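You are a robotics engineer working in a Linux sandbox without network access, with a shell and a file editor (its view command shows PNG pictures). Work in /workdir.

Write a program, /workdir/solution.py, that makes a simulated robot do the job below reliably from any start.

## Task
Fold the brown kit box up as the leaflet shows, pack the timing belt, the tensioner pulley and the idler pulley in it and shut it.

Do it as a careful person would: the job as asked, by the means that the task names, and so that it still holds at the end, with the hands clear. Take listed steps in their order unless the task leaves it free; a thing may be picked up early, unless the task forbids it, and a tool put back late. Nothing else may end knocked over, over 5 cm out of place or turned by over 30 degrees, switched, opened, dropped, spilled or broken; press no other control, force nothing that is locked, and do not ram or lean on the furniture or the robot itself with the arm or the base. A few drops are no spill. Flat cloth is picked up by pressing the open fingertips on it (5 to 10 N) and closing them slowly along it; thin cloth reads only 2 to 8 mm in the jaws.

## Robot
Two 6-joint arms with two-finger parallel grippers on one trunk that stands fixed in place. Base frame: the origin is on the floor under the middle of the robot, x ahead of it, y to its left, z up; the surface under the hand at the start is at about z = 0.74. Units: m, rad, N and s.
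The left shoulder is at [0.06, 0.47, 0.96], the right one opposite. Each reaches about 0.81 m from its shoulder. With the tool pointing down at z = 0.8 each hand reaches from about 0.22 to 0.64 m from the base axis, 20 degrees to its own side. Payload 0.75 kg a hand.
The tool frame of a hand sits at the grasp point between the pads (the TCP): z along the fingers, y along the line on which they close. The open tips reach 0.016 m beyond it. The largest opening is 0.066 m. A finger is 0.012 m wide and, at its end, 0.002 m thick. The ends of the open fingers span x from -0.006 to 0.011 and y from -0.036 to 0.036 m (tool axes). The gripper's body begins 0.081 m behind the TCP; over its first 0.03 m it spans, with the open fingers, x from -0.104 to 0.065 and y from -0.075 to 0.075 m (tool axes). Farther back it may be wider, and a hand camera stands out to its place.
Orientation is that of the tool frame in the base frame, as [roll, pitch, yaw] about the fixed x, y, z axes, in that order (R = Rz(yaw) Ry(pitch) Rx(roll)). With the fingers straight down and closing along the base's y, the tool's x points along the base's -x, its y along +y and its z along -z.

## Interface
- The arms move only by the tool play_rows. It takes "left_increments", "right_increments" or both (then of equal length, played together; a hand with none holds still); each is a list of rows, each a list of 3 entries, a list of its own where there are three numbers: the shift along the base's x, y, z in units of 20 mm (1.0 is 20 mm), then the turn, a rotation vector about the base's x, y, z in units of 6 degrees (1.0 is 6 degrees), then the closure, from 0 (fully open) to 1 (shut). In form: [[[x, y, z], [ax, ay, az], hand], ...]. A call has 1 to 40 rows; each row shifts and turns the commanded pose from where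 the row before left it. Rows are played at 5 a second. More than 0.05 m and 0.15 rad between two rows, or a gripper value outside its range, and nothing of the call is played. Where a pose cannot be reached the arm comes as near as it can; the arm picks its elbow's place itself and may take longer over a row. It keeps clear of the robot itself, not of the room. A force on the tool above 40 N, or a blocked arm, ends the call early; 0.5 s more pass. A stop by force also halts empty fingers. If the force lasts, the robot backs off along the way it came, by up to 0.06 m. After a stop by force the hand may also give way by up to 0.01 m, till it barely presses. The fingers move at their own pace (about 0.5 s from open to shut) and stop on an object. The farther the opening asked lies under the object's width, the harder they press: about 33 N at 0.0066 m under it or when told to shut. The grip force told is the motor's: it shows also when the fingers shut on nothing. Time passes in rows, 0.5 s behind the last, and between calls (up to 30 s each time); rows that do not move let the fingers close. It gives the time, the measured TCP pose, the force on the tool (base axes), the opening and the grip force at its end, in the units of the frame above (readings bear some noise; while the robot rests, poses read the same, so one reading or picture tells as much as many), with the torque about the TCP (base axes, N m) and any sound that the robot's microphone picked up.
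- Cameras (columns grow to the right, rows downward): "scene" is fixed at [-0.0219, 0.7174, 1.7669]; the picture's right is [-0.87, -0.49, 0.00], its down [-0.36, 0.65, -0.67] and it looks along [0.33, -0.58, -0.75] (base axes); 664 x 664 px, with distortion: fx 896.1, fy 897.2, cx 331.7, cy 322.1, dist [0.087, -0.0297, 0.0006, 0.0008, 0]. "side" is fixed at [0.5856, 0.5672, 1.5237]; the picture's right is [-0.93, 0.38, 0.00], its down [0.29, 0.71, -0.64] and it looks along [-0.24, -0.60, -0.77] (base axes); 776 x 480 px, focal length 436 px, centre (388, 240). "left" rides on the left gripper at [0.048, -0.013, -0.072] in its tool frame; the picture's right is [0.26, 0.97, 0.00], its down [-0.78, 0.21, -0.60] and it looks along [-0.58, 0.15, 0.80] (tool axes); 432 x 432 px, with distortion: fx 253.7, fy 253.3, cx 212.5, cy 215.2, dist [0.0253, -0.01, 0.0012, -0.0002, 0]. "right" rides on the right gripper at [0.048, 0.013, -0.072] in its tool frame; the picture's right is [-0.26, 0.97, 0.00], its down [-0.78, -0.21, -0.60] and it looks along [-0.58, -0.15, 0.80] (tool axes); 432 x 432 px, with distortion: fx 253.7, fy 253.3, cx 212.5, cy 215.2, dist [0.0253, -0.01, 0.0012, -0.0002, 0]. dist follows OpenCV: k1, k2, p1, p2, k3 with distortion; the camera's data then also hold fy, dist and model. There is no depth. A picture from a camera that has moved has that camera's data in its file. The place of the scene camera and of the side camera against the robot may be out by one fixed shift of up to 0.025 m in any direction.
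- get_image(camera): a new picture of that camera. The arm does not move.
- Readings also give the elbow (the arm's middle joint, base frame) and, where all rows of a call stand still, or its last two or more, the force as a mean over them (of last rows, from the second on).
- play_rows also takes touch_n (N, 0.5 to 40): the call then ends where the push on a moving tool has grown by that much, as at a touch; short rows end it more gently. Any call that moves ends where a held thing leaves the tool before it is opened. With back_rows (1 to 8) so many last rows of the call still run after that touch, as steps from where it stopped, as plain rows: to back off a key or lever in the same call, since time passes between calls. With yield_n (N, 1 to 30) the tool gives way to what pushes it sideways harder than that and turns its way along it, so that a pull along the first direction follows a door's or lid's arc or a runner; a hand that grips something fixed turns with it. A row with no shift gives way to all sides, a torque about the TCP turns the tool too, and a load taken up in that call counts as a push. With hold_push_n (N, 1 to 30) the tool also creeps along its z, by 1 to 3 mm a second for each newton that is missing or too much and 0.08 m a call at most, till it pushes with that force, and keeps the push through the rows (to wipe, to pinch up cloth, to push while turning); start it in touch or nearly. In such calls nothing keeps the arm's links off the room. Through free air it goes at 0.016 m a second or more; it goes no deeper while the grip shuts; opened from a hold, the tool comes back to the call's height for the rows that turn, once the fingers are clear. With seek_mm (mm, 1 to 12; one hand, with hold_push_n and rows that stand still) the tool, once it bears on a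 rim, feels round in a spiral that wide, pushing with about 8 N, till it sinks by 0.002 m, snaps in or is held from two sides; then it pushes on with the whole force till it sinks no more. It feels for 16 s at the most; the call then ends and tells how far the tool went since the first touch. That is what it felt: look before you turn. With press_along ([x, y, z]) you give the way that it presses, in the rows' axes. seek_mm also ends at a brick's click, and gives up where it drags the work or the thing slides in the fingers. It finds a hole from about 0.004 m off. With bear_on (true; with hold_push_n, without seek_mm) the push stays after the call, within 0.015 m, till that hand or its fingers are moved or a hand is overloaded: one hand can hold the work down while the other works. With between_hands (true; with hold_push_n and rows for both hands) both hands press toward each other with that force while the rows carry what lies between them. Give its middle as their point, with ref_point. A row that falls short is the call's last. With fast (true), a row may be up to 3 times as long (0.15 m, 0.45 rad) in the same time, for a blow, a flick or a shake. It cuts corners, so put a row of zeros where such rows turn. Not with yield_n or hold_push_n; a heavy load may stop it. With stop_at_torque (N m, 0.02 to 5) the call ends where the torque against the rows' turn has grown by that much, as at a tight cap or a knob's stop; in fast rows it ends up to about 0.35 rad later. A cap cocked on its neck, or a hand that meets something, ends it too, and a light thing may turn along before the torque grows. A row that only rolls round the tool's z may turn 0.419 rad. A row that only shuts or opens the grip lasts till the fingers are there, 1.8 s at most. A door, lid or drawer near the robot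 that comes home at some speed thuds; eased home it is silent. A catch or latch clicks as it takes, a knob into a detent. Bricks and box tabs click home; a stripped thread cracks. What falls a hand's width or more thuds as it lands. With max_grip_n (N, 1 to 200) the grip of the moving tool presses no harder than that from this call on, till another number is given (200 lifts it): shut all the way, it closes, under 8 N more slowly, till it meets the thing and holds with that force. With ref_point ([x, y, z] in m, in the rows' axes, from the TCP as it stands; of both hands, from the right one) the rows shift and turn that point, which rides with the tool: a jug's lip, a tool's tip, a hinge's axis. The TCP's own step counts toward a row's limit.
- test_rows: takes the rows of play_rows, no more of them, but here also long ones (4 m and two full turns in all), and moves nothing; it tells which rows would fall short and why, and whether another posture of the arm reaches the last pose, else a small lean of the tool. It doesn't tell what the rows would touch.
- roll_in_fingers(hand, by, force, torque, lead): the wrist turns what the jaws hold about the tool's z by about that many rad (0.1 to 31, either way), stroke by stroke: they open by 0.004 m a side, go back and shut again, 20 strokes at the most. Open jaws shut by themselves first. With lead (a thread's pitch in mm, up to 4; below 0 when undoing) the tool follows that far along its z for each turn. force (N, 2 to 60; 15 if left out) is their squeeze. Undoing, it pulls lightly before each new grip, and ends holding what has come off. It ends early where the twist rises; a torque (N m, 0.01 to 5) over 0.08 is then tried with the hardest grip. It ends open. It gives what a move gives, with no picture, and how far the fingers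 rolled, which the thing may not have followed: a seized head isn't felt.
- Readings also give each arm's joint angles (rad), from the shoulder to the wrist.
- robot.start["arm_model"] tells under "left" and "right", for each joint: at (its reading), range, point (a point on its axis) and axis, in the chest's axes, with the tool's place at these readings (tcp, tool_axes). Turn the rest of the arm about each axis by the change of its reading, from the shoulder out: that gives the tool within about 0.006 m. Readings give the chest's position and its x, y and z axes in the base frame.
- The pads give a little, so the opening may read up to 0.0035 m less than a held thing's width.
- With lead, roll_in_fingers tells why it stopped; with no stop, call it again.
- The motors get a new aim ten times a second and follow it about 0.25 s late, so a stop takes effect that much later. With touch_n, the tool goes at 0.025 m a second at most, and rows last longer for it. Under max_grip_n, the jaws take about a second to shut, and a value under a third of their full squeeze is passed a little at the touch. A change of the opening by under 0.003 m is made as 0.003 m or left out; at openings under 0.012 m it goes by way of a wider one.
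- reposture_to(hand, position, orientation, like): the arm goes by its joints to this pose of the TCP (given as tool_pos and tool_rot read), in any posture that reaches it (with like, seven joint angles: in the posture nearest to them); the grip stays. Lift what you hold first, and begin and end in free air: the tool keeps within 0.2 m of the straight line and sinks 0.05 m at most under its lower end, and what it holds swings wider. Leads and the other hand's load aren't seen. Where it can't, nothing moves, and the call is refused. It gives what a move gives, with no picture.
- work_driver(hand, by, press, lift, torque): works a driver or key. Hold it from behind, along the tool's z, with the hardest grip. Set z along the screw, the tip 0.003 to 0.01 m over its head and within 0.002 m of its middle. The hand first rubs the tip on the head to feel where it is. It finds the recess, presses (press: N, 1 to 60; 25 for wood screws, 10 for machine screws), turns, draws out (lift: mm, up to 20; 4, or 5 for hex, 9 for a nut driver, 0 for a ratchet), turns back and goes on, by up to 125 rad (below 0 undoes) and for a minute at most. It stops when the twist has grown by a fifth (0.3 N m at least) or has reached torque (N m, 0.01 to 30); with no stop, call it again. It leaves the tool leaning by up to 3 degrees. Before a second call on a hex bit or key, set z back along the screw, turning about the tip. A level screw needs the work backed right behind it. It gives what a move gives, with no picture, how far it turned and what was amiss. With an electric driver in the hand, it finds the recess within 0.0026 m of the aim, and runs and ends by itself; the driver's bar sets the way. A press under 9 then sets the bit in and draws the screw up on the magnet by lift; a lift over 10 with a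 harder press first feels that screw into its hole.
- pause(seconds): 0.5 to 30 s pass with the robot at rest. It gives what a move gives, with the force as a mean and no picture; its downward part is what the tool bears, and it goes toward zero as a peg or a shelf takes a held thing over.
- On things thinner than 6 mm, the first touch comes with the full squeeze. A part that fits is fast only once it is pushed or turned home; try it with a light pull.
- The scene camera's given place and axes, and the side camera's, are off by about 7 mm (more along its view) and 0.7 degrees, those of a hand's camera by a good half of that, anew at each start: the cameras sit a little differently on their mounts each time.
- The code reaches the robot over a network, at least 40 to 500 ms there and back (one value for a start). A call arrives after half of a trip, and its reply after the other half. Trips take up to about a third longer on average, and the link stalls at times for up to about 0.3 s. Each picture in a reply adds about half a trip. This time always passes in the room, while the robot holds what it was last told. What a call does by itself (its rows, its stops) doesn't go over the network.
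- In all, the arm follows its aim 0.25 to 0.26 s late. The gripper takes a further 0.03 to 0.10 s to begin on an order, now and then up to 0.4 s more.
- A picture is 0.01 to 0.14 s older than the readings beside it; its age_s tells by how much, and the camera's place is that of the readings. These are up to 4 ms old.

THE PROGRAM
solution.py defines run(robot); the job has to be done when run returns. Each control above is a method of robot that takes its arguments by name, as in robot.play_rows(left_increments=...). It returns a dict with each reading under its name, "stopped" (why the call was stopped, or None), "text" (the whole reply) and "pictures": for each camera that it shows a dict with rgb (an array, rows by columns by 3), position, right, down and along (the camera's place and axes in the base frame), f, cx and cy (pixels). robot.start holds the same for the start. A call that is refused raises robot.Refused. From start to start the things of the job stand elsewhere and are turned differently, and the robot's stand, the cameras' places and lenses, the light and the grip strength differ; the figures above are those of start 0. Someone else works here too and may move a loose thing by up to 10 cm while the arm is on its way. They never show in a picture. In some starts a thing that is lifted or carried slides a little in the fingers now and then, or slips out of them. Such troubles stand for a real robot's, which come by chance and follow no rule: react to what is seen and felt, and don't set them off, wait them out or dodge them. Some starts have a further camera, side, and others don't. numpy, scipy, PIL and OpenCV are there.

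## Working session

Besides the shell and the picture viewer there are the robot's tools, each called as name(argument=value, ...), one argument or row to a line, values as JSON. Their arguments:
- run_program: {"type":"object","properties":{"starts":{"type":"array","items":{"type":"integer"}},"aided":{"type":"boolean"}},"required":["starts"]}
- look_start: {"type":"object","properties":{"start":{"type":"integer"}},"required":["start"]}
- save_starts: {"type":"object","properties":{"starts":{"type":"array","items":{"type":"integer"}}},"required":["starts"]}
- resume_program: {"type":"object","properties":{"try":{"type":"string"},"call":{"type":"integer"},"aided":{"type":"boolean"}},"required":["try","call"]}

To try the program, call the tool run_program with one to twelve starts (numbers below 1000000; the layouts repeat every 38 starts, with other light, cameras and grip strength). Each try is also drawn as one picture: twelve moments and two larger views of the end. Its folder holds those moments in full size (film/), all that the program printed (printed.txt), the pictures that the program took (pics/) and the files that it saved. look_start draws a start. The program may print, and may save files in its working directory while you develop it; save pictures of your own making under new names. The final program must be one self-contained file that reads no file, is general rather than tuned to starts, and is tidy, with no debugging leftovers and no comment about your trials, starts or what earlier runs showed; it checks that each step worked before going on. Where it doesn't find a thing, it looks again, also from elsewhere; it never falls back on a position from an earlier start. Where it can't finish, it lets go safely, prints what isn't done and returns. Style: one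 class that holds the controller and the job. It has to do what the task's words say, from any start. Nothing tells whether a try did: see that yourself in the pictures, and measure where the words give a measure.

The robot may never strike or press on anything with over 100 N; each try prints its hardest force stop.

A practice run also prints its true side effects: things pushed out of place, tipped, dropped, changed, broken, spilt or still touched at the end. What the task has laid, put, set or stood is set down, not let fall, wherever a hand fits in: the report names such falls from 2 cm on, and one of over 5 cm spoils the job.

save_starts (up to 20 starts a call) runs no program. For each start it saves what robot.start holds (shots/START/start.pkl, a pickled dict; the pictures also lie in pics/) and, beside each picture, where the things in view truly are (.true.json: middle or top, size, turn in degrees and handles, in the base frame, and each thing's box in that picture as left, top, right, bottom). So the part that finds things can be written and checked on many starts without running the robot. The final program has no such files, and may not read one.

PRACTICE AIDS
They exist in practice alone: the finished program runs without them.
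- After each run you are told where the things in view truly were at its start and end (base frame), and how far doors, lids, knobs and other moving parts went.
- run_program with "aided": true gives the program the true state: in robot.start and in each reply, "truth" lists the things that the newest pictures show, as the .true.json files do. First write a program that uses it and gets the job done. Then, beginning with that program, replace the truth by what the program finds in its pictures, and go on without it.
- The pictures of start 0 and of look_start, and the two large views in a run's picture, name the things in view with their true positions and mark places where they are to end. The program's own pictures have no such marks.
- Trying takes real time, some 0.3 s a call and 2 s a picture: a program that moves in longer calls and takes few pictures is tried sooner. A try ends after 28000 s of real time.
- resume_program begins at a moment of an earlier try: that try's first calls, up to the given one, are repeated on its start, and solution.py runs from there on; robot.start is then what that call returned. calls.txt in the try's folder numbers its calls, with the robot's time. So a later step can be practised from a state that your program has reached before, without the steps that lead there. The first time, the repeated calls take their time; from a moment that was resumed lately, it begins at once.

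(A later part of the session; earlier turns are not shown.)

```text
truly, at the start (base frame, m): brown kit box middle [0.451, 0.035, 0.741], turned -6.0 degrees; timing belt middle [0.524, 0.504, 0.751], turned -153.0 degrees; brown kit box inside top [0.451, 0.037, 0.743], turned -6.0 degrees; tensioner pulley middle [0.493, -0.288, 0.751], turned 147.0 degrees; idler pulley middle [0.549, -0.434, 0.751], turned -54.0 degrees; brown kit box left side middle [0.331, 0.048, 0.741], turned to 0.0 degrees (shut 90.0, open 0.0); brown kit box left back ear middle [0.343, 0.162, 0.741], turned to 0.0 degrees (shut 90.0, open 0.0); brown kit box back wall middle [0.463, 0.15, 0.741], turned to -0.0 degrees (shut 90.0, open 0.0); brown kit box inner wall middle [0.433, -0.134, 0.741], turned to 0.0 degrees (shut 90.0, open 0.0); brown kit box left front ear middle [0.319, -0.069, 0.741], turned to -0.0 degrees (shut 90.0, open 0.0); brown kit box wall top middle [0.436, -0.107, 0.741], turned to -0.0 degrees (shut 90.0, open 0.0); brown kit box left lid wing middle [0.365, 0.275, 0.741], turned to 0.0 degrees (shut 90.0, open 0.0); brown kit box front wall middle [0.439, -0.08, 0.741], turned to -0.0 degrees (shut 90.0, open 0.0); brown kit box lid middle [0.475, 0.26, 0.741], turned to 0.0 degrees (shut 90.0, open 0.0); brown kit box right side middle [0.571, 0.022, 0.741], turned to 0.0 degrees (shut 90.0, open 0.0); brown kit box right back ear middle [0.583, 0.137, 0.741], turned to 0.0 degrees (shut 90.0, open 0.0)
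truly, at the end (base frame, m): brown kit box wall top middle [0.398, -0.084, 0.79], turned to 81.6 degrees (shut 90.0, open 0.0); brown kit box front wall middle [0.398, -0.088, 0.766], turned to 89.5 degrees (shut 90.0, open 0.0); brown kit box inner wall middle [0.398, -0.081, 0.767], turned to 97.5 degrees (shut 90.0, open 0.0); brown kit box lid flap middle [0.398, -0.077, 0.766], turned to 88.8 degrees (shut 90.0, open 0.0); brown kit box lid middle [0.401, 0.009, 0.788], turned to 91.4 degrees (shut 90.0, open 0.0); brown kit box left lid wing middle [0.31, 0.009, 0.769], turned to 93.6 degrees (shut 90.0, open 0.0); brown kit box left side middle [0.304, 0.007, 0.766], turned to 90.3 degrees (shut 90.0, open 0.0); brown kit box right lid wing middle [0.493, 0.004, 0.769], turned to 90.6 degrees (shut 90.0, open 0.0); brown kit box right side middle [0.497, 0.001, 0.766], turned to 89.3 degrees (shut 90.0, open 0.0); brown kit box back wall middle [0.403, 0.096, 0.766], turned to 89.7 degrees (shut 90.0, open 0.0); box leaflet middle [0.745, 0.034, 0.873], turned -94.0 degrees
truly, parts that move: brown kit box left side turns from 90 (shut) to 0 (open) degrees: 0 at the start, 0 to 159.6 on the way, 90.3 at the end; brown kit box left back ear turns from 90 (shut) to 0 (open) degrees: 0 at the start, -74.6 to 149 on the way, 89.6 at the end; brown kit box back wall turns from 90 (shut) to 0 (open) degrees: -0 at the start, -0.7 to 90.6 on the way, 89.7 at the end; brown kit box inner wall turns from 90 (shut) to 0 (open) degrees: 0 at the start, 0 to 109.1 on the way, 97.5 at the end; brown kit box left front ear turns from 90 (shut) to 0 (open) degrees: -0 at the start, -74.7 to 140.5 on the way, 89.6 at the end; brown kit box wall top turns from 90 (shut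) to 0 (open) degrees: -0 at the start, -0 to 98.3 on the way, 81.6 at the end; brown kit box left lid wing turns from 90 (shut) to 0 (open) degrees: 0 at the start, 0 to 159.6 on the way, 93.6 at the end; brown kit box front wall turns from 90 (shut) to 0 (open) degrees: -0 at the start, -0 to 90.6 on the way, 89.5 at the end
The box is folded, packed and shut.
steps 26

start 540: the program ran to its end; ended at 1198 s after 535 calls; force stops 0; side effects: none; picture: runs/068_start540/film.png
truly, at the start (base frame, m): brown kit box middle [0.337, 0.019, 0.741], turned -3.0 degrees; timing belt middle [0.38, 0.419, 0.751], turned -5.0 degrees; brown kit box inside top [0.337, 0.021, 0.743], turned -3.0 degrees; tensioner pulley middle [0.34, -0.332, 0.751], turned -90.0 degrees; idler pulley middle [0.44, -0.428, 0.751], turned -48.0 degrees; brown kit box back wall middle [0.342, 0.135, 0.741], turned to -0.0 degrees (shut 90.0, open 0.0); brown kit box left back ear middle [0.222, 0.14, 0.741], turned to 0.0 degrees (shut 90.0, open 0.0); brown kit box right back ear middle [0.463, 0.129, 0.741], turned to 0.0 degrees (shut 90.0, open 0.0); brown kit box lid middle [0.347, 0.245, 0.741], turned to 0.0 degrees (shut 90.0, open 0.0); brown kit box left side middle [0.217, 0.025, 0.741], turned to 0.0 degrees (shut 90.0, open 0.0); brown kit box right side middle [0.458, 0.014, 0.741], turned to 0.0 degrees (shut 90.0, open 0.0); brown kit box inner wall middle [0.33, -0.151, 0.741], turned to 0.0 degrees (shut 90.0, open 0.0); brown kit box left lid wing middle [0.237, 0.253, 0.741], turned to 0.0 degrees (shut 90.0, open 0.0); brown kit box right lid wing middle [0.458, 0.243, 0.741], turned to 0.0 degrees (shut 90.0, open 0.0); brown kit box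 right front ear middle [0.452, -0.104, 0.741], turned to -0.0 degrees (shut 90.0, open 0.0); brown kit box wall top middle [0.331, -0.124, 0.741], turned to -0.0 degrees (shut 90.0, open 0.0)
truly, at the end (base frame, m): brown kit box wall top middle [0.393, -0.085, 0.79], turned to 82.4 degrees (shut 90.0, open 0.0); brown kit box front wall middle [0.393, -0.089, 0.766], turned to 89.4 degrees (shut 90.0, open 0.0); brown kit box inner wall middle [0.393, -0.081, 0.767], turned to 96.7 degrees (shut 90.0, open 0.0); brown kit box lid middle [0.397, 0.008, 0.787], turned to 91.6 degrees (shut 90.0, open 0.0); brown kit box left lid wing middle [0.306, 0.009, 0.768], turned to 93.5 degrees (shut 90.0, open 0.0); brown kit box left side middle [0.301, 0.007, 0.766], turned to 90.5 degrees (shut 90.0, open 0.0); brown kit box right lid wing middle [0.489, 0.002, 0.768], turned to 88.4 degrees (shut 90.0, open 0.0); brown kit box right side middle [0.493, -0.001, 0.766], turned to 89.3 degrees (shut 90.0, open 0.0); brown kit box back wall middle [0.4, 0.095, 0.766], turned to 90.0 degrees (shut 90.0, open 0.0); box leaflet middle [0.721, -0.009, 0.873], turned -94.0 degrees
truly, parts that move: brown kit box back wall turns from 90 (shut) to 0 (open) degrees: -0 at the start, -0.6 to 90.5 on the way, 90 at the end; brown kit box left back ear turns from 90 (shut) to 0 (open) degrees: 0 at the start, -75.9 to 147.8 on the way, 89.6 at the end; brown kit box right back ear turns from 90 (shut) to 0 (open) degrees: 0 at the start, -14.4 to 152.7 on the way, 89.6 at the end; brown kit box lid turns from 90 (shut) to 0 (open) degrees: 0 at the start, -1.1 to 91.6 on the way, 91.6 at the end; brown kit box left side turns from 90 (shut) to 0 (open) degrees: 0 at the start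, 0 to 160 on the way, 90.5 at the end; brown kit box right side turns from 90 (shut) to 0 (open) degrees: 0 at the start, 0 to 141.4 on the way, 89.3 at the end; brown kit box inner wall turns from 90 (shut) to 0 (open) degrees: 0 at the start, 0 to 108.6 on the way, 96.7 at the end; brown kit box left lid wing turns from 90 (shut) to 0 (open) degrees: 0 at the start, -0.8 to 157.7 on the way, 93.5 at the end
The box is folded, packed and shut.
steps 26

start 547: the program ran to its end; ended at 1183 s after 544 calls; force stops 0; side effects: none; picture: runs/068_start547/film.png
truly, at the start (base frame, m): brown kit box middle [0.397, -0.103, 0.741], turned 10.0 degrees; timing belt middle [0.491, 0.392, 0.751], turned -40.0 degrees; brown kit box inside top [0.397, -0.101, 0.743], turned 10.0 degrees; tensioner pulley middle [0.565, -0.469, 0.751], turned 73.0 degrees; idler pulley middle [0.461, -0.386, 0.751], turned 86.0 degrees; brown kit box left back ear middle [0.259, -0.01, 0.741], turned to 0.0 degrees (shut 90.0, open 0.0); brown kit box left lid wing middle [0.249, 0.104, 0.741], turned to 0.0 degrees (shut 90.0, open 0.0); brown kit box back wall middle [0.377, 0.011, 0.741], turned to -0.0 degrees (shut 90.0, open 0.0); brown kit box lid middle [0.358, 0.12, 0.741], turned to 0.0 degrees (shut 90.0, open 0.0); brown kit box left front ear middle [0.298, -0.239, 0.741], turned to -0.0 degrees (shut 90.0, open 0.0); brown kit box left side middle [0.278, -0.123, 0.741], turned to 0.0 degrees (shut 90.0, open 0.0); brown kit box wall top middle [0.421, -0.244, 0.741], turned to -0.0 degrees (shut 90.0, open 0.0); brown kit box front wall middle [0.417, -0.217, 0.741], turned to -0.0 degrees (shut 90.0, open 0.0); brown kit box inner wall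 middle [0.426, -0.27, 0.741], turned to 0.0 degrees (shut 90.0, open 0.0); brown kit box lid flap middle [0.34, 0.225, 0.741], turned to 0.0 degrees (shut 90.0, open 0.0); brown kit box right lid wing middle [0.467, 0.142, 0.741], turned to 0.0 degrees (shut 90.0, open 0.0)
truly, at the end (base frame, m): brown kit box middle [0.397, 0.008, 0.741], turned -2.0 degrees; brown kit box wall top middle [0.394, -0.081, 0.79], turned to 82.4 degrees (shut 90.0, open 0.0); brown kit box front wall middle [0.394, -0.084, 0.766], turned to 89.5 degrees (shut 90.0, open 0.0); brown kit box inner wall middle [0.394, -0.077, 0.767], turned to 96.7 degrees (shut 90.0, open 0.0); brown kit box lid middle [0.397, 0.013, 0.787], turned to 91.8 degrees (shut 90.0, open 0.0); brown kit box left lid wing middle [0.307, 0.013, 0.768], turned to 94.6 degrees (shut 90.0, open 0.0); brown kit box left side middle [0.301, 0.011, 0.766], turned to 90.0 degrees (shut 90.0, open 0.0); brown kit box right lid wing middle [0.489, 0.007, 0.768], turned to 92.0 degrees (shut 90.0, open 0.0); brown kit box right side middle [0.494, 0.004, 0.766], turned to 89.3 degrees (shut 90.0, open 0.0); brown kit box back wall middle [0.4, 0.099, 0.766], turned to 89.9 degrees (shut 90.0, open 0.0); brown kit box left back ear middle [0.331, 0.099, 0.765], turned to 89.6 degrees (shut 90.0, open 0.0); box leaflet middle [0.73, -0.036, 0.873], turned -84.0 degrees
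truly, parts that move: brown kit box left back ear turns from 90 (shut) to 0 (open) degrees: 0 at the start, -78.2 to 144.5 on the way, 89.6 at the end; brown kit box left lid wing turns from 90 (shut) to 0 (open) degrees: 0 at the start, -1.2 to 159.6 on the way, 94.6 at the end; brown kit box back wall turns from 90 (shut) to 0 (open) degrees: -0 at the start, -0.5 to 90.5 on the way, 89.9 at the end; brown kit box lid turns from 90 (shut) to 0 (open) degrees: 0 at the start, -1.1 to 91.8 on the way, 91.8 at the end; brown kit box left front ear turns from 90 (shut) to 0 (open) degrees: -0 at the start, -78.3 to 140.1 on the way, 89.6 at the end; brown kit box left side turns from 90 (shut) to 0 (open) degrees: 0 at the start, 0 to 160.7 on the way, 90 at the end; brown kit box wall top turns from 90 (shut) to 0 (open) degrees: -0 at the start, -0 to 98.6 on the way, 82.4 at the end; brown kit box front wall turns from 90 (shut) to 0 (open) degrees: -0 at the start, -0.1 to 90.5 on the way, 89.5 at the end
The box is folded, packed and shut.
steps 26

start 549: the program ran to its end; ended at 1091 s after 520 calls; force stops 0; side effects: none; picture: runs/068_start549/film.png
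truly, at the start (base frame, m): brown kit box middle [0.411, -0.035, 0.741], turned -3.0 degrees; timing belt middle [0.411, 0.461, 0.751], turned -74.0 degrees; brown kit box inside top [0.411, -0.033, 0.743], turned -3.0 degrees; tensioner pulley middle [0.439, -0.447, 0.751], turned -109.0 degrees; idler pulley middle [0.462, -0.324, 0.751], turned -73.0 degrees; brown kit box left back ear middle [0.296, 0.086, 0.741], turned to 0.0 degrees (shut 90.0, open 0.0); brown kit box left side middle [0.29, -0.029, 0.741], turned to 0.0 degrees (shut 90.0, open 0.0); brown kit box inner wall middle [0.402, -0.205, 0.741], turned to 0.0 degrees (shut 90.0, open 0.0); brown kit box wall top middle [0.403, -0.178, 0.741], turned to -0.0 degrees (shut 90.0, open 0.0); brown kit box back wall middle [0.416, 0.08, 0.741], turned to -0.0 degrees (shut 90.0, open 0.0); brown kit box front wall middle [0.405, -0.151, 0.741], turned to -0.0 degrees (shut 90.0, open 0.0); brown kit box left front ear middle [0.284, -0.146, 0.741], turned to -0.0 degrees (shut 90.0, open 0.0); brown kit box left lid wing middle [0.311, 0.2, 0.741], turned to 0.0 degrees (shut 90.0, open 0.0); brown kit box lid middle [0.422, 0.191, 0.741], turned to 0.0 degrees (shut 90.0, open 0.0); brown kit box right front ear middle [0.525, -0.158, 0.741], turned to -0.0 degrees (shut 90.0, open 0.0); brown kit box right back ear middle [0.537, 0.074, 0.741], turned to 0.0 degrees (shut 90.0, open 0.0)
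truly, at the end (base frame, m): brown kit box middle [0.399, 0.001, 0.741], turned -2.0 degrees; brown kit box wall top middle [0.395, -0.087, 0.79], turned to 81.4 degrees (shut 90.0, open 0.0); brown kit box front wall middle [0.395, -0.091, 0.766], turned to 89.5 degrees (shut 90.0, open 0.0); brown kit box inner wall middle [0.396, -0.083, 0.767], turned to 97.7 degrees (shut 90.0, open 0.0); brown kit box lid middle [0.399, 0.006, 0.787], turned to 91.6 degrees (shut 90.0, open 0.0); brown kit box left lid wing middle [0.308, 0.007, 0.768], turned to 93.4 degrees (shut 90.0, open 0.0); brown kit box left side middle [0.303, 0.005, 0.766], turned to 90.0 degrees (shut 90.0, open 0.0); brown kit box right lid wing middle [0.49, 0.0, 0.768], turned to 92.6 degrees (shut 90.0, open 0.0); brown kit box right side middle [0.496, -0.003, 0.766], turned to 89.3 degrees (shut 90.0, open 0.0); brown kit box back wall middle [0.403, 0.093, 0.766], turned to 90.0 degrees (shut 90.0, open 0.0); box leaflet middle [0.711, -0.051, 0.873], turned -92.0 degrees
truly, parts that move: brown kit box left back ear turns from 90 (shut) to 0 (open) degrees: 0 at the start, -75.3 to 148.5 on the way, 89.6 at the end; brown kit box left side turns from 90 (shut) to 0 (open) degrees: 0 at the start, 0 to 159.8 on the way, 90 at the end; brown kit box inner wall turns from 90 (shut) to 0 (open) degrees: 0 at the start, 0 to 109.3 on the way, 97.7 at the end; brown kit box wall top turns from 90 (shut) to 0 (open) degrees: -0 at the start, -0 to 97.7 on the way, 81.4 at the end; brown kit box back wall turns from 90 (shut) to 0 (open) degrees: -0 at the start, -0.6 to 90.5 on the way, 90 at the end; brown kit box front wall turns from 90 (shut) to 0 (open) degrees: -0 at the start, -0 to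 90.5 on the way, 89.5 at the end; brown kit box left front ear turns from 90 (shut) to 0 (open) degrees: -0 at the start, -75.3 to 139.5 on the way, 89.6 at the end; brown kit box left lid wing turns from 90 (shut) to 0 (open) degrees: 0 at the start, 0 to 159 on the way, 93.4 at the end
The box is folded, packed and shut.
steps 26

start 551: the program ran to its end; ended at 1341 s after 542 calls; force stops 0; side effects: none; picture: runs/068_start551/film.png
truly, at the start (base frame, m): brown kit box middle [0.462, -0.157, 0.741], turned 17.0 degrees; timing belt middle [0.388, 0.336, 0.751], turned -96.0 degrees; brown kit box inside top [0.462, -0.156, 0.743], turned 17.0 degrees; tensioner pulley middle [0.451, -0.526, 0.751], turned 162.0 degrees; idler pulley middle [0.349, -0.403, 0.751], turned 151.0 degrees; brown kit box lid middle [0.395, 0.059, 0.741], turned to 0.0 degrees (shut 90.0, open 0.0); brown kit box left lid wing middle [0.289, 0.029, 0.741], turned to 0.0 degrees (shut 90.0, open 0.0); brown kit box back wall middle [0.428, -0.047, 0.741], turned to -0.0 degrees (shut 90.0, open 0.0); brown kit box left back ear middle [0.313, -0.083, 0.741], turned to 0.0 degrees (shut 90.0, open 0.0); brown kit box left front ear middle [0.382, -0.305, 0.741], turned to -0.0 degrees (shut 90.0, open 0.0); brown kit box lid flap middle [0.364, 0.16, 0.741], turned to 0.0 degrees (shut 90.0, open 0.0); brown kit box right lid wing middle [0.5, 0.095, 0.741], turned to 0.0 degrees (shut 90.0, open 0.0); brown kit box left side middle [0.347, -0.193, 0.741], turned to 0.0 degrees (shut 90.0, open 0.0); brown kit box right back ear middle [0.543, -0.012, 0.741], turned to 0.0 degrees (shut 90.0, open 0.0); brown kit box wall top middle [0.505,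 -0.294, 0.741], turned to -0.0 degrees (shut 90.0, open 0.0); brown kit box inner wall middle [0.513, -0.32, 0.741], turned to 0.0 degrees (shut 90.0, open 0.0)
truly, at the end (base frame, m): brown kit box middle [0.4, 0.008, 0.741], turned -3.0 degrees; brown kit box wall top middle [0.396, -0.08, 0.79], turned to 81.5 degrees (shut 90.0, open 0.0); brown kit box front wall middle [0.396, -0.083, 0.766], turned to 89.5 degrees (shut 90.0, open 0.0); brown kit box inner wall middle [0.397, -0.076, 0.767], turned to 97.6 degrees (shut 90.0, open 0.0); brown kit box lid middle [0.4, 0.013, 0.787], turned to 91.7 degrees (shut 90.0, open 0.0); brown kit box left lid wing middle [0.31, 0.015, 0.768], turned to 94.9 degrees (shut 90.0, open 0.0); brown kit box left side middle [0.304, 0.013, 0.766], turned to 89.7 degrees (shut 90.0, open 0.0); brown kit box right lid wing middle [0.492, 0.007, 0.768], turned to 90.4 degrees (shut 90.0, open 0.0); brown kit box right side middle [0.497, 0.004, 0.766], turned to 89.3 degrees (shut 90.0, open 0.0); brown kit box back wall middle [0.404, 0.1, 0.766], turned to 90.0 degrees (shut 90.0, open 0.0); box leaflet middle [0.74, -0.071, 0.873], turned -80.0 degrees
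truly, parts that move: brown kit box lid turns from 90 (shut) to 0 (open) degrees: 0 at the start, -1.1 to 91.7 on the way, 91.7 at the end; brown kit box left lid wing turns from 90 (shut) to 0 (open) degrees: 0 at the start, 0 to 160.8 on the way, 94.9 at the end; brown kit box back wall turns from 90 (shut) to 0 (open) degrees: -0 at the start, -0.6 to 90.5 on the way, 90 at the end; brown kit box left back ear turns from 90 (shut) to 0 (open) degrees: 0 at the start, -77.3 to 142.6 on the way, 89.6 at the end; brown kit box left front ear turns from 90 (shut) to 0 (open) degrees: -0 at the start, -77.4 to 139.8 on the way, 89.6 at the end; brown kit box lid flap turns from 90 (shut) to 0 (open) degrees: 0 at the start, -2.8 to 112.2 on the way, 88.6 at the end; brown kit box right lid wing turns from 90 (shut) to 0 (open) degrees: 0 at the start, -0.3 to 152.3 on the way, 90.4 at the end; brown kit box left side turns from 90 (shut) to 0 (open) degrees: 0 at the start, 0 to 160.4 on the way, 89.7 at the end
The box is folded, packed and shut.
steps 26

start 552: the program ran to its end; ended at 1283 s after 586 calls; force stops 0; side effects: none; picture: runs/068_start552/film.png
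truly, at the start (base frame, m): brown kit box middle [0.397, 0.009, 0.741], turned 24.0 degrees; timing belt middle [0.631, 0.473, 0.751], turned -92.0 degrees; brown kit box inside top [0.396, 0.01, 0.743], turned 24.0 degrees; tensioner pulley middle [0.557, -0.299, 0.751], turned -161.0 degrees; idler pulley middle [0.369, -0.286, 0.751], turned -12.0 degrees; brown kit box back wall middle [0.35, 0.115, 0.741], turned to -0.0 degrees (shut 90.0, open 0.0); brown kit box lid middle [0.305, 0.216, 0.741], turned to -0.0 degrees (shut 90.0, open 0.0); brown kit box left back ear middle [0.24, 0.065, 0.741], turned to 0.0 degrees (shut 90.0, open 0.0); brown kit box left front ear middle [0.334, -0.147, 0.741], turned to -0.0 degrees (shut 90.0, open 0.0); brown kit box left lid wing middle [0.203, 0.174, 0.741], turned to 0.0 degrees (shut 90.0, open 0.0); brown kit box right back ear middle [0.46, 0.163, 0.741], turned to 0.0 degrees (shut 90.0, open 0.0); brown kit box right lid wing middle [0.405, 0.263, 0.741], turned to 0.0 degrees (shut 90.0, open 0.0); brown kit box left side middle [0.287, -0.04, 0.741], turned to 0.0 degrees (shut 90.0, open 0.0); brown kit box front wall middle [0.444, -0.097, 0.741], turned to -0.0 degrees (shut 90.0, open 0.0); brown kit box wall top middle [0.455, -0.122, 0.741], turned to -0.0 degrees (shut 90.0, open 0.0); brown kit box lid flap middle [0.262, 0.313, 0.741], turned to 0.0 degrees (shut 90.0, open 0.0)
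truly, at the end (base frame, m): brown kit box wall top middle [0.391, -0.088, 0.79], turned to 82.4 degrees (shut 90.0, open 0.0); brown kit box front wall middle [0.39, -0.092, 0.766], turned to 89.5 degrees (shut 90.0, open 0.0); brown kit box inner wall middle [0.391, -0.084, 0.767], turned to 96.7 degrees (shut 90.0, open 0.0); brown kit box lid middle [0.395, 0.005, 0.787], turned to 91.8 degrees (shut 90.0, open 0.0); brown kit box left lid wing middle [0.304, 0.007, 0.768], turned to 92.3 degrees (shut 90.0, open 0.0); brown kit box left side middle [0.299, 0.005, 0.766], turned to 90.3 degrees (shut 90.0, open 0.0); brown kit box right lid wing middle [0.487, -0.002, 0.768], turned to 89.2 degrees (shut 90.0, open 0.0); brown kit box right side middle [0.491, -0.004, 0.766], turned to 89.3 degrees (shut 90.0, open 0.0); brown kit box back wall middle [0.399, 0.092, 0.766], turned to 89.9 degrees (shut 90.0, open 0.0); box leaflet middle [0.71, 0.061, 0.873], turned -90.0 degrees
truly, parts that move: brown kit box back wall turns from 90 (shut) to 0 (open) degrees: -0 at the start, -0.7 to 90.5 on the way, 89.9 at the end; brown kit box lid turns from 90 (shut) to 0 (open) degrees: -0 at the start, -1.1 to 91.8 on the way, 91.8 at the end; brown kit box left back ear turns from 90 (shut) to 0 (open) degrees: 0 at the start, -78.9 to 146.3 on the way, 89.6 at the end; brown kit box left front ear turns from 90 (shut) to 0 (open) degrees: -0 at the start, -78.9 to 140.1 on the way, 89.6 at the end; brown kit box left lid wing turns from 90 (shut) to 0 (open) degrees: 0 at the start, 0 to 158 on the way, 92.3 at the end; brown kit box right back ear turns from 90 (shut) to 0 (open) degrees: 0 at the start, -13.7 to 152.1 on the way, 89.6 at the end; brown kit box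 right lid wing turns from 90 (shut) to 0 (open) degrees: 0 at the start, 0 to 154 on the way, 89.2 at the end; brown kit box left side turns from 90 (shut) to 0 (open) degrees: 0 at the start, 0 to 161.1 on the way, 90.3 at the end
Trouble on the way to pack the tensioner pulley: the tensioner pulley isn't in the jaws.
The box is folded, packed and shut.
steps 26

start 553: the program ran to its end; ended at 1233 s after 554 calls; force stops 0; side effects: none; picture: runs/068_start553/film.png
truly, at the start (base frame, m): brown kit box middle [0.478, -0.055, 0.741], turned 14.0 degrees; timing belt middle [0.395, 0.34, 0.751], turned -174.0 degrees; brown kit box inside top [0.477, -0.053, 0.743], turned 14.0 degrees; tensioner pulley middle [0.539, -0.335, 0.751], turned 137.0 degrees; idler pulley middle [0.507, -0.5, 0.751], turned 119.0 degrees; brown kit box left back ear middle [0.333, 0.028, 0.741], turned to 0.0 degrees (shut 90.0, open 0.0); brown kit box left lid wing middle [0.315, 0.141, 0.741], turned to 0.0 degrees (shut 90.0, open 0.0); brown kit box left front ear middle [0.389, -0.198, 0.741], turned to -0.0 degrees (shut 90.0, open 0.0); brown kit box left side middle [0.361, -0.084, 0.741], turned to 0.0 degrees (shut 90.0, open 0.0); brown kit box back wall middle [0.45, 0.058, 0.741], turned to -0.0 degrees (shut 90.0, open 0.0); brown kit box lid middle [0.423, 0.165, 0.741], turned to 0.0 degrees (shut 90.0, open 0.0); brown kit box wall top middle [0.512, -0.193, 0.741], turned to -0.0 degrees (shut 90.0, open 0.0); brown kit box inner wall middle [0.519, -0.22, 0.741], turned to 0.0 degrees (shut 90.0, open 0.0); brown kit box front wall middle [0.506, -0.167, 0.741], turned to -0.0 degrees (shut 90.0, open 0.0); brown kit box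 lid flap middle [0.397, 0.268, 0.741], turned to 0.0 degrees (shut 90.0, open 0.0); brown kit box right lid wing middle [0.529, 0.195, 0.741], turned to 0.0 degrees (shut 90.0, open 0.0)
truly, at the end (base frame, m): brown kit box wall top middle [0.39, -0.086, 0.79], turned to 81.6 degrees (shut 90.0, open 0.0); brown kit box front wall middle [0.39, -0.089, 0.766], turned to 89.5 degrees (shut 90.0, open 0.0); brown kit box inner wall middle [0.39, -0.082, 0.767], turned to 97.4 degrees (shut 90.0, open 0.0); brown kit box lid flap middle [0.391, -0.078, 0.765], turned to 88.6 degrees (shut 90.0, open 0.0); brown kit box lid middle [0.395, 0.008, 0.787], turned to 91.7 degrees (shut 90.0, open 0.0); brown kit box left lid wing middle [0.304, 0.01, 0.768], turned to 93.4 degrees (shut 90.0, open 0.0); brown kit box left side middle [0.299, 0.008, 0.766], turned to 90.4 degrees (shut 90.0, open 0.0); brown kit box right lid wing middle [0.487, 0.0, 0.768], turned to 90.1 degrees (shut 90.0, open 0.0); brown kit box right side middle [0.491, -0.002, 0.766], turned to 89.3 degrees (shut 90.0, open 0.0); brown kit box back wall middle [0.4, 0.094, 0.766], turned to 90.0 degrees (shut 90.0, open 0.0); box leaflet middle [0.744, 0.029, 0.873], turned -87.0 degrees
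truly, parts that move: brown kit box left back ear turns from 90 (shut) to 0 (open) degrees: 0 at the start, -75.5 to 147.4 on the way, 89.6 at the end; brown kit box left lid wing turns from 90 (shut) to 0 (open) degrees: 0 at the start, -0.1 to 159.2 on the way, 93.4 at the end; brown kit box left front ear turns from 90 (shut) to 0 (open) degrees: -0 at the start, -75.5 to 140.5 on the way, 89.6 at the end; brown kit box left side turns from 90 (shut) to 0 (open) degrees: 0 at the start, 0 to 159.8 on the way, 90.4 at the end; brown kit box back wall turns from 90 (shut) to 0 (open) degrees: -0 at the start, -0.6 to 90.5 on the way, 90 at the end; brown kit box lid turns from 90 (shut) to 0 (open) degrees: 0 at the start, -1.1 to 91.7 on the way, 91.7 at the end; brown kit box wall top turns from 90 (shut) to 0 (open) degrees: -0 at the start, -0 to 98.4 on the way, 81.6 at the end; brown kit box inner wall turns from 90 (shut) to 0 (open) degrees: 0 at the start, 0 to 109.1 on the way, 97.4 at the end
Trouble on the way to clear the bench: the tensioner pulley is no longer where it was.
The box is folded, packed and shut.
steps 26

start 555: the program ran to its end; ended at 832 s after 428 calls; force stops 0; side effects: none; picture: runs/068_start555/film.png
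truly, at the start (base frame, m): brown kit box middle [0.462, -0.088, 0.741], turned 5.0 degrees; timing belt middle [0.468, 0.365, 0.751], turned -163.0 degrees; brown kit box inside top [0.462, -0.086, 0.743], turned 5.0 degrees; tensioner pulley middle [0.52, -0.33, 0.751], turned -45.0 degrees; idler pulley middle [0.64, -0.289, 0.751], turned -43.0 degrees; brown kit box left back ear middle [0.333, 0.017, 0.741], turned to 0.0 degrees (shut 90.0, open 0.0); brown kit box left lid wing middle [0.333, 0.132, 0.741], turned to 0.0 degrees (shut 90.0, open 0.0); brown kit box back wall middle [0.453, 0.028, 0.741], turned to -0.0 degrees (shut 90.0, open 0.0); brown kit box left front ear middle [0.352, -0.215, 0.741], turned to -0.0 degrees (shut 90.0, open 0.0); brown kit box lid middle [0.444, 0.138, 0.741], turned to 0.0 degrees (shut 90.0, open 0.0); brown kit box left side middle [0.342, -0.098, 0.741], turned to 0.0 degrees (shut 90.0, open 0.0); brown kit box wall top middle [0.474, -0.231, 0.741], turned to -0.0 degrees (shut 90.0, open 0.0); brown kit box front wall middle [0.472, -0.203, 0.741], turned to -0.0 degrees (shut 90.0, open 0.0); brown kit box inner wall middle [0.476, -0.257, 0.741], turned to 0.0 degrees (shut 90.0, open 0.0); brown kit box lid flap middle [0.435, 0.243, 0.741], turned to 0.0 degrees (shut 90.0, open 0.0); brown kit box right back ear middle [0.573, 0.037, 0.741], turned to 0.0 degrees (shut 90.0, open 0.0)
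truly, at the end (base frame, m): brown kit box middle [0.427, -0.067, 0.741], turned -1.0 degrees; timing belt middle [0.468, 0.365, 0.751], turned -163.0 degrees; brown kit box inside top [0.427, -0.065, 0.743], turned -1.0 degrees; tensioner pulley middle [0.526, -0.419, 0.751], turned -62.0 degrees; idler pulley middle [0.428, -0.415, 0.751], turned -43.0 degrees; brown kit box lid flap middle [0.431, 0.265, 0.742], turned to 0.0 degrees (shut 90.0, open 0.0); brown kit box inner wall middle [0.425, -0.194, 0.778], turned to 53.4 degrees (shut 90.0, open 0.0); brown kit box wall top middle [0.425, -0.206, 0.756], turned to 58.1 degrees (shut 90.0, open 0.0); brown kit box left front ear middle [0.358, -0.158, 0.766], turned to 82.3 degrees (shut 90.0, open 0.0); brown kit box front wall middle [0.426, -0.182, 0.747], turned to 13.4 degrees (shut 90.0, open 0.0); brown kit box left lid wing middle [0.319, 0.164, 0.742], turned to 0.0 degrees (shut 90.0, open 0.0); glaze bottle middle [0.355, 0.81, 0.795], turned -90.0 degrees; compound bottle middle [0.425, 0.805, 0.79], turned -90.0 degrees; brown kit box lid middle [0.43, 0.159, 0.742], turned to -0.0 degrees (shut 90.0, open 0.0); brown kit box right front ear middle [0.504, -0.16, 0.775], turned to 82.6 degrees (shut 90.0, open 0.0); polish bottle middle [0.495, 0.815, 0.795], turned -90.0 degrees
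truly, parts that move: brown kit box left back ear turns from 90 (shut) to 0 (open) degrees: 0 at the start, -74.6 to 146.4 on the way, 85.6 at the end; brown kit box left lid wing turns from 90 (shut) to 0 (open) degrees: 0 at the start, 0 to 0.1 on the way, 0 at the end; brown kit box back wall turns from 90 (shut) to 0 (open) degrees: -0 at the start, -0.5 to 0.4 on the way, 0 at the end; brown kit box left front ear turns from 90 (shut) to 0 (open) degrees: -0 at the start, -74.7 to 140.7 on the way, 82.3 at the end; brown kit box lid turns from 90 (shut) to 0 (open) degrees: 0 at the start, -0.1 to 0 on the way, -0 at the end; brown kit box left side turns from 90 (shut) to 0 (open) degrees: 0 at the start, 0 to 159.6 on the way, 90 at the end; brown kit box wall top turns from 90 (shut) to 0 (open) degrees: -0 at the start, -0 to 103.2 on the way, 58.1 at the end; brown kit box front wall turns from 90 (shut) to 0 (open) degrees: -0 at the start, -0.1 to 90.4 on the way, 13.4 at the end
Trouble on the way to clear the bench: the idler pulley isn't in the jaws.
Gave up: could not lock the front wall. Not done: folding the sides, ears and front wall; folding the back wall, wings and flap; packing the parts; shutting the lid.
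steps 16

start 556: the program ran to its end; ended at 1286 s after 546 calls; force stops 0; side effects: none; picture: runs/068_start556/film.png
truly, at the start (base frame, m): brown kit box middle [0.414, -0.063, 0.741], turned 4.0 degrees; timing belt middle [0.396, 0.461, 0.751], turned -39.0 degrees; brown kit box inside top [0.414, -0.061, 0.743], turned 4.0 degrees; tensioner pulley middle [0.549, -0.358, 0.751], turned 178.0 degrees; idler pulley middle [0.418, -0.332, 0.751], turned -115.0 degrees; brown kit box inner wall middle [0.426, -0.232, 0.741], turned to 0.0 degrees (shut 90.0, open 0.0); brown kit box left lid wing middle [0.287, 0.158, 0.741], turned to 0.0 degrees (shut 90.0, open 0.0); brown kit box lid middle [0.398, 0.163, 0.741], turned to 0.0 degrees (shut 90.0, open 0.0); brown kit box wall top middle [0.424, -0.205, 0.741], turned to -0.0 degrees (shut 90.0, open 0.0); brown kit box left back ear middle [0.286, 0.044, 0.741], turned to 0.0 degrees (shut 90.0, open 0.0); brown kit box back wall middle [0.406, 0.053, 0.741], turned to -0.0 degrees (shut 90.0, open 0.0); brown kit box front wall middle [0.422, -0.178, 0.741], turned to -0.0 degrees (shut 90.0, open 0.0); brown kit box lid flap middle [0.39, 0.269, 0.741], turned to 0.0 degrees (shut 90.0, open 0.0); brown kit box right front ear middle [0.543, -0.171, 0.741], turned to -0.0 degrees (shut 90.0, open 0.0); brown kit box right lid wing middle [0.508, 0.174, 0.741], turned to 0.0 degrees (shut 90.0, open 0.0); brown kit box left front ear middle [0.302, -0.188, 0.741], turned to -0.0 degrees (shut 90.0, open 0.0)
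truly, at the end (base frame, m): brown kit box wall top middle [0.397, -0.087, 0.79], turned to 83.2 degrees (shut 90.0, open 0.0); brown kit box front wall middle [0.397, -0.09, 0.766], turned to 89.4 degrees (shut 90.0, open 0.0); brown kit box inner wall middle [0.397, -0.083, 0.767], turned to 95.9 degrees (shut 90.0, open 0.0); brown kit box lid middle [0.401, 0.006, 0.787], turned to 91.9 degrees (shut 90.0, open 0.0); brown kit box left lid wing middle [0.31, 0.008, 0.768], turned to 94.5 degrees (shut 90.0, open 0.0); brown kit box left side middle [0.304, 0.005, 0.766], turned to 89.9 degrees (shut 90.0, open 0.0); brown kit box right lid wing middle [0.493, 0.0, 0.768], turned to 88.9 degrees (shut 90.0, open 0.0); brown kit box right side middle [0.497, -0.003, 0.766], turned to 89.3 degrees (shut 90.0, open 0.0); brown kit box back wall middle [0.405, 0.093, 0.766], turned to 89.8 degrees (shut 90.0, open 0.0); box leaflet middle [0.74, 0.085, 0.873], turned -91.0 degrees
truly, parts that move: brown kit box inner wall turns from 90 (shut) to 0 (open) degrees: 0 at the start, 0 to 109.2 on the way, 95.9 at the end; brown kit box left lid wing turns from 90 (shut) to 0 (open) degrees: 0 at the start, -0.6 to 160.7 on the way, 94.5 at the end; brown kit box lid turns from 90 (shut) to 0 (open) degrees: 0 at the start, -1.1 to 91.9 on the way, 91.9 at the end; brown kit box wall top turns from 90 (shut) to 0 (open) degrees: -0 at the start, -0 to 98.3 on the way, 83.2 at the end; brown kit box left back ear turns from 90 (shut) to 0 (open) degrees: 0 at the start, -74.4 to 146.6 on the way, 89.6 at the end; brown kit box back wall turns from 90 (shut) to 0 (open) degrees: -0 at the start, -0.4 to 90.5 on the way, 89.8 at the end; brown kit box front wall turns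 from 90 (shut) to 0 (open) degrees: -0 at the start, -0.1 to 90.6 on the way, 89.4 at the end; brown kit box lid flap turns from 90 (shut) to 0 (open) degrees: 0 at the start, 0 to 112.1 on the way, 88.3 at the end
The box is folded, packed and shut.
steps 26
```

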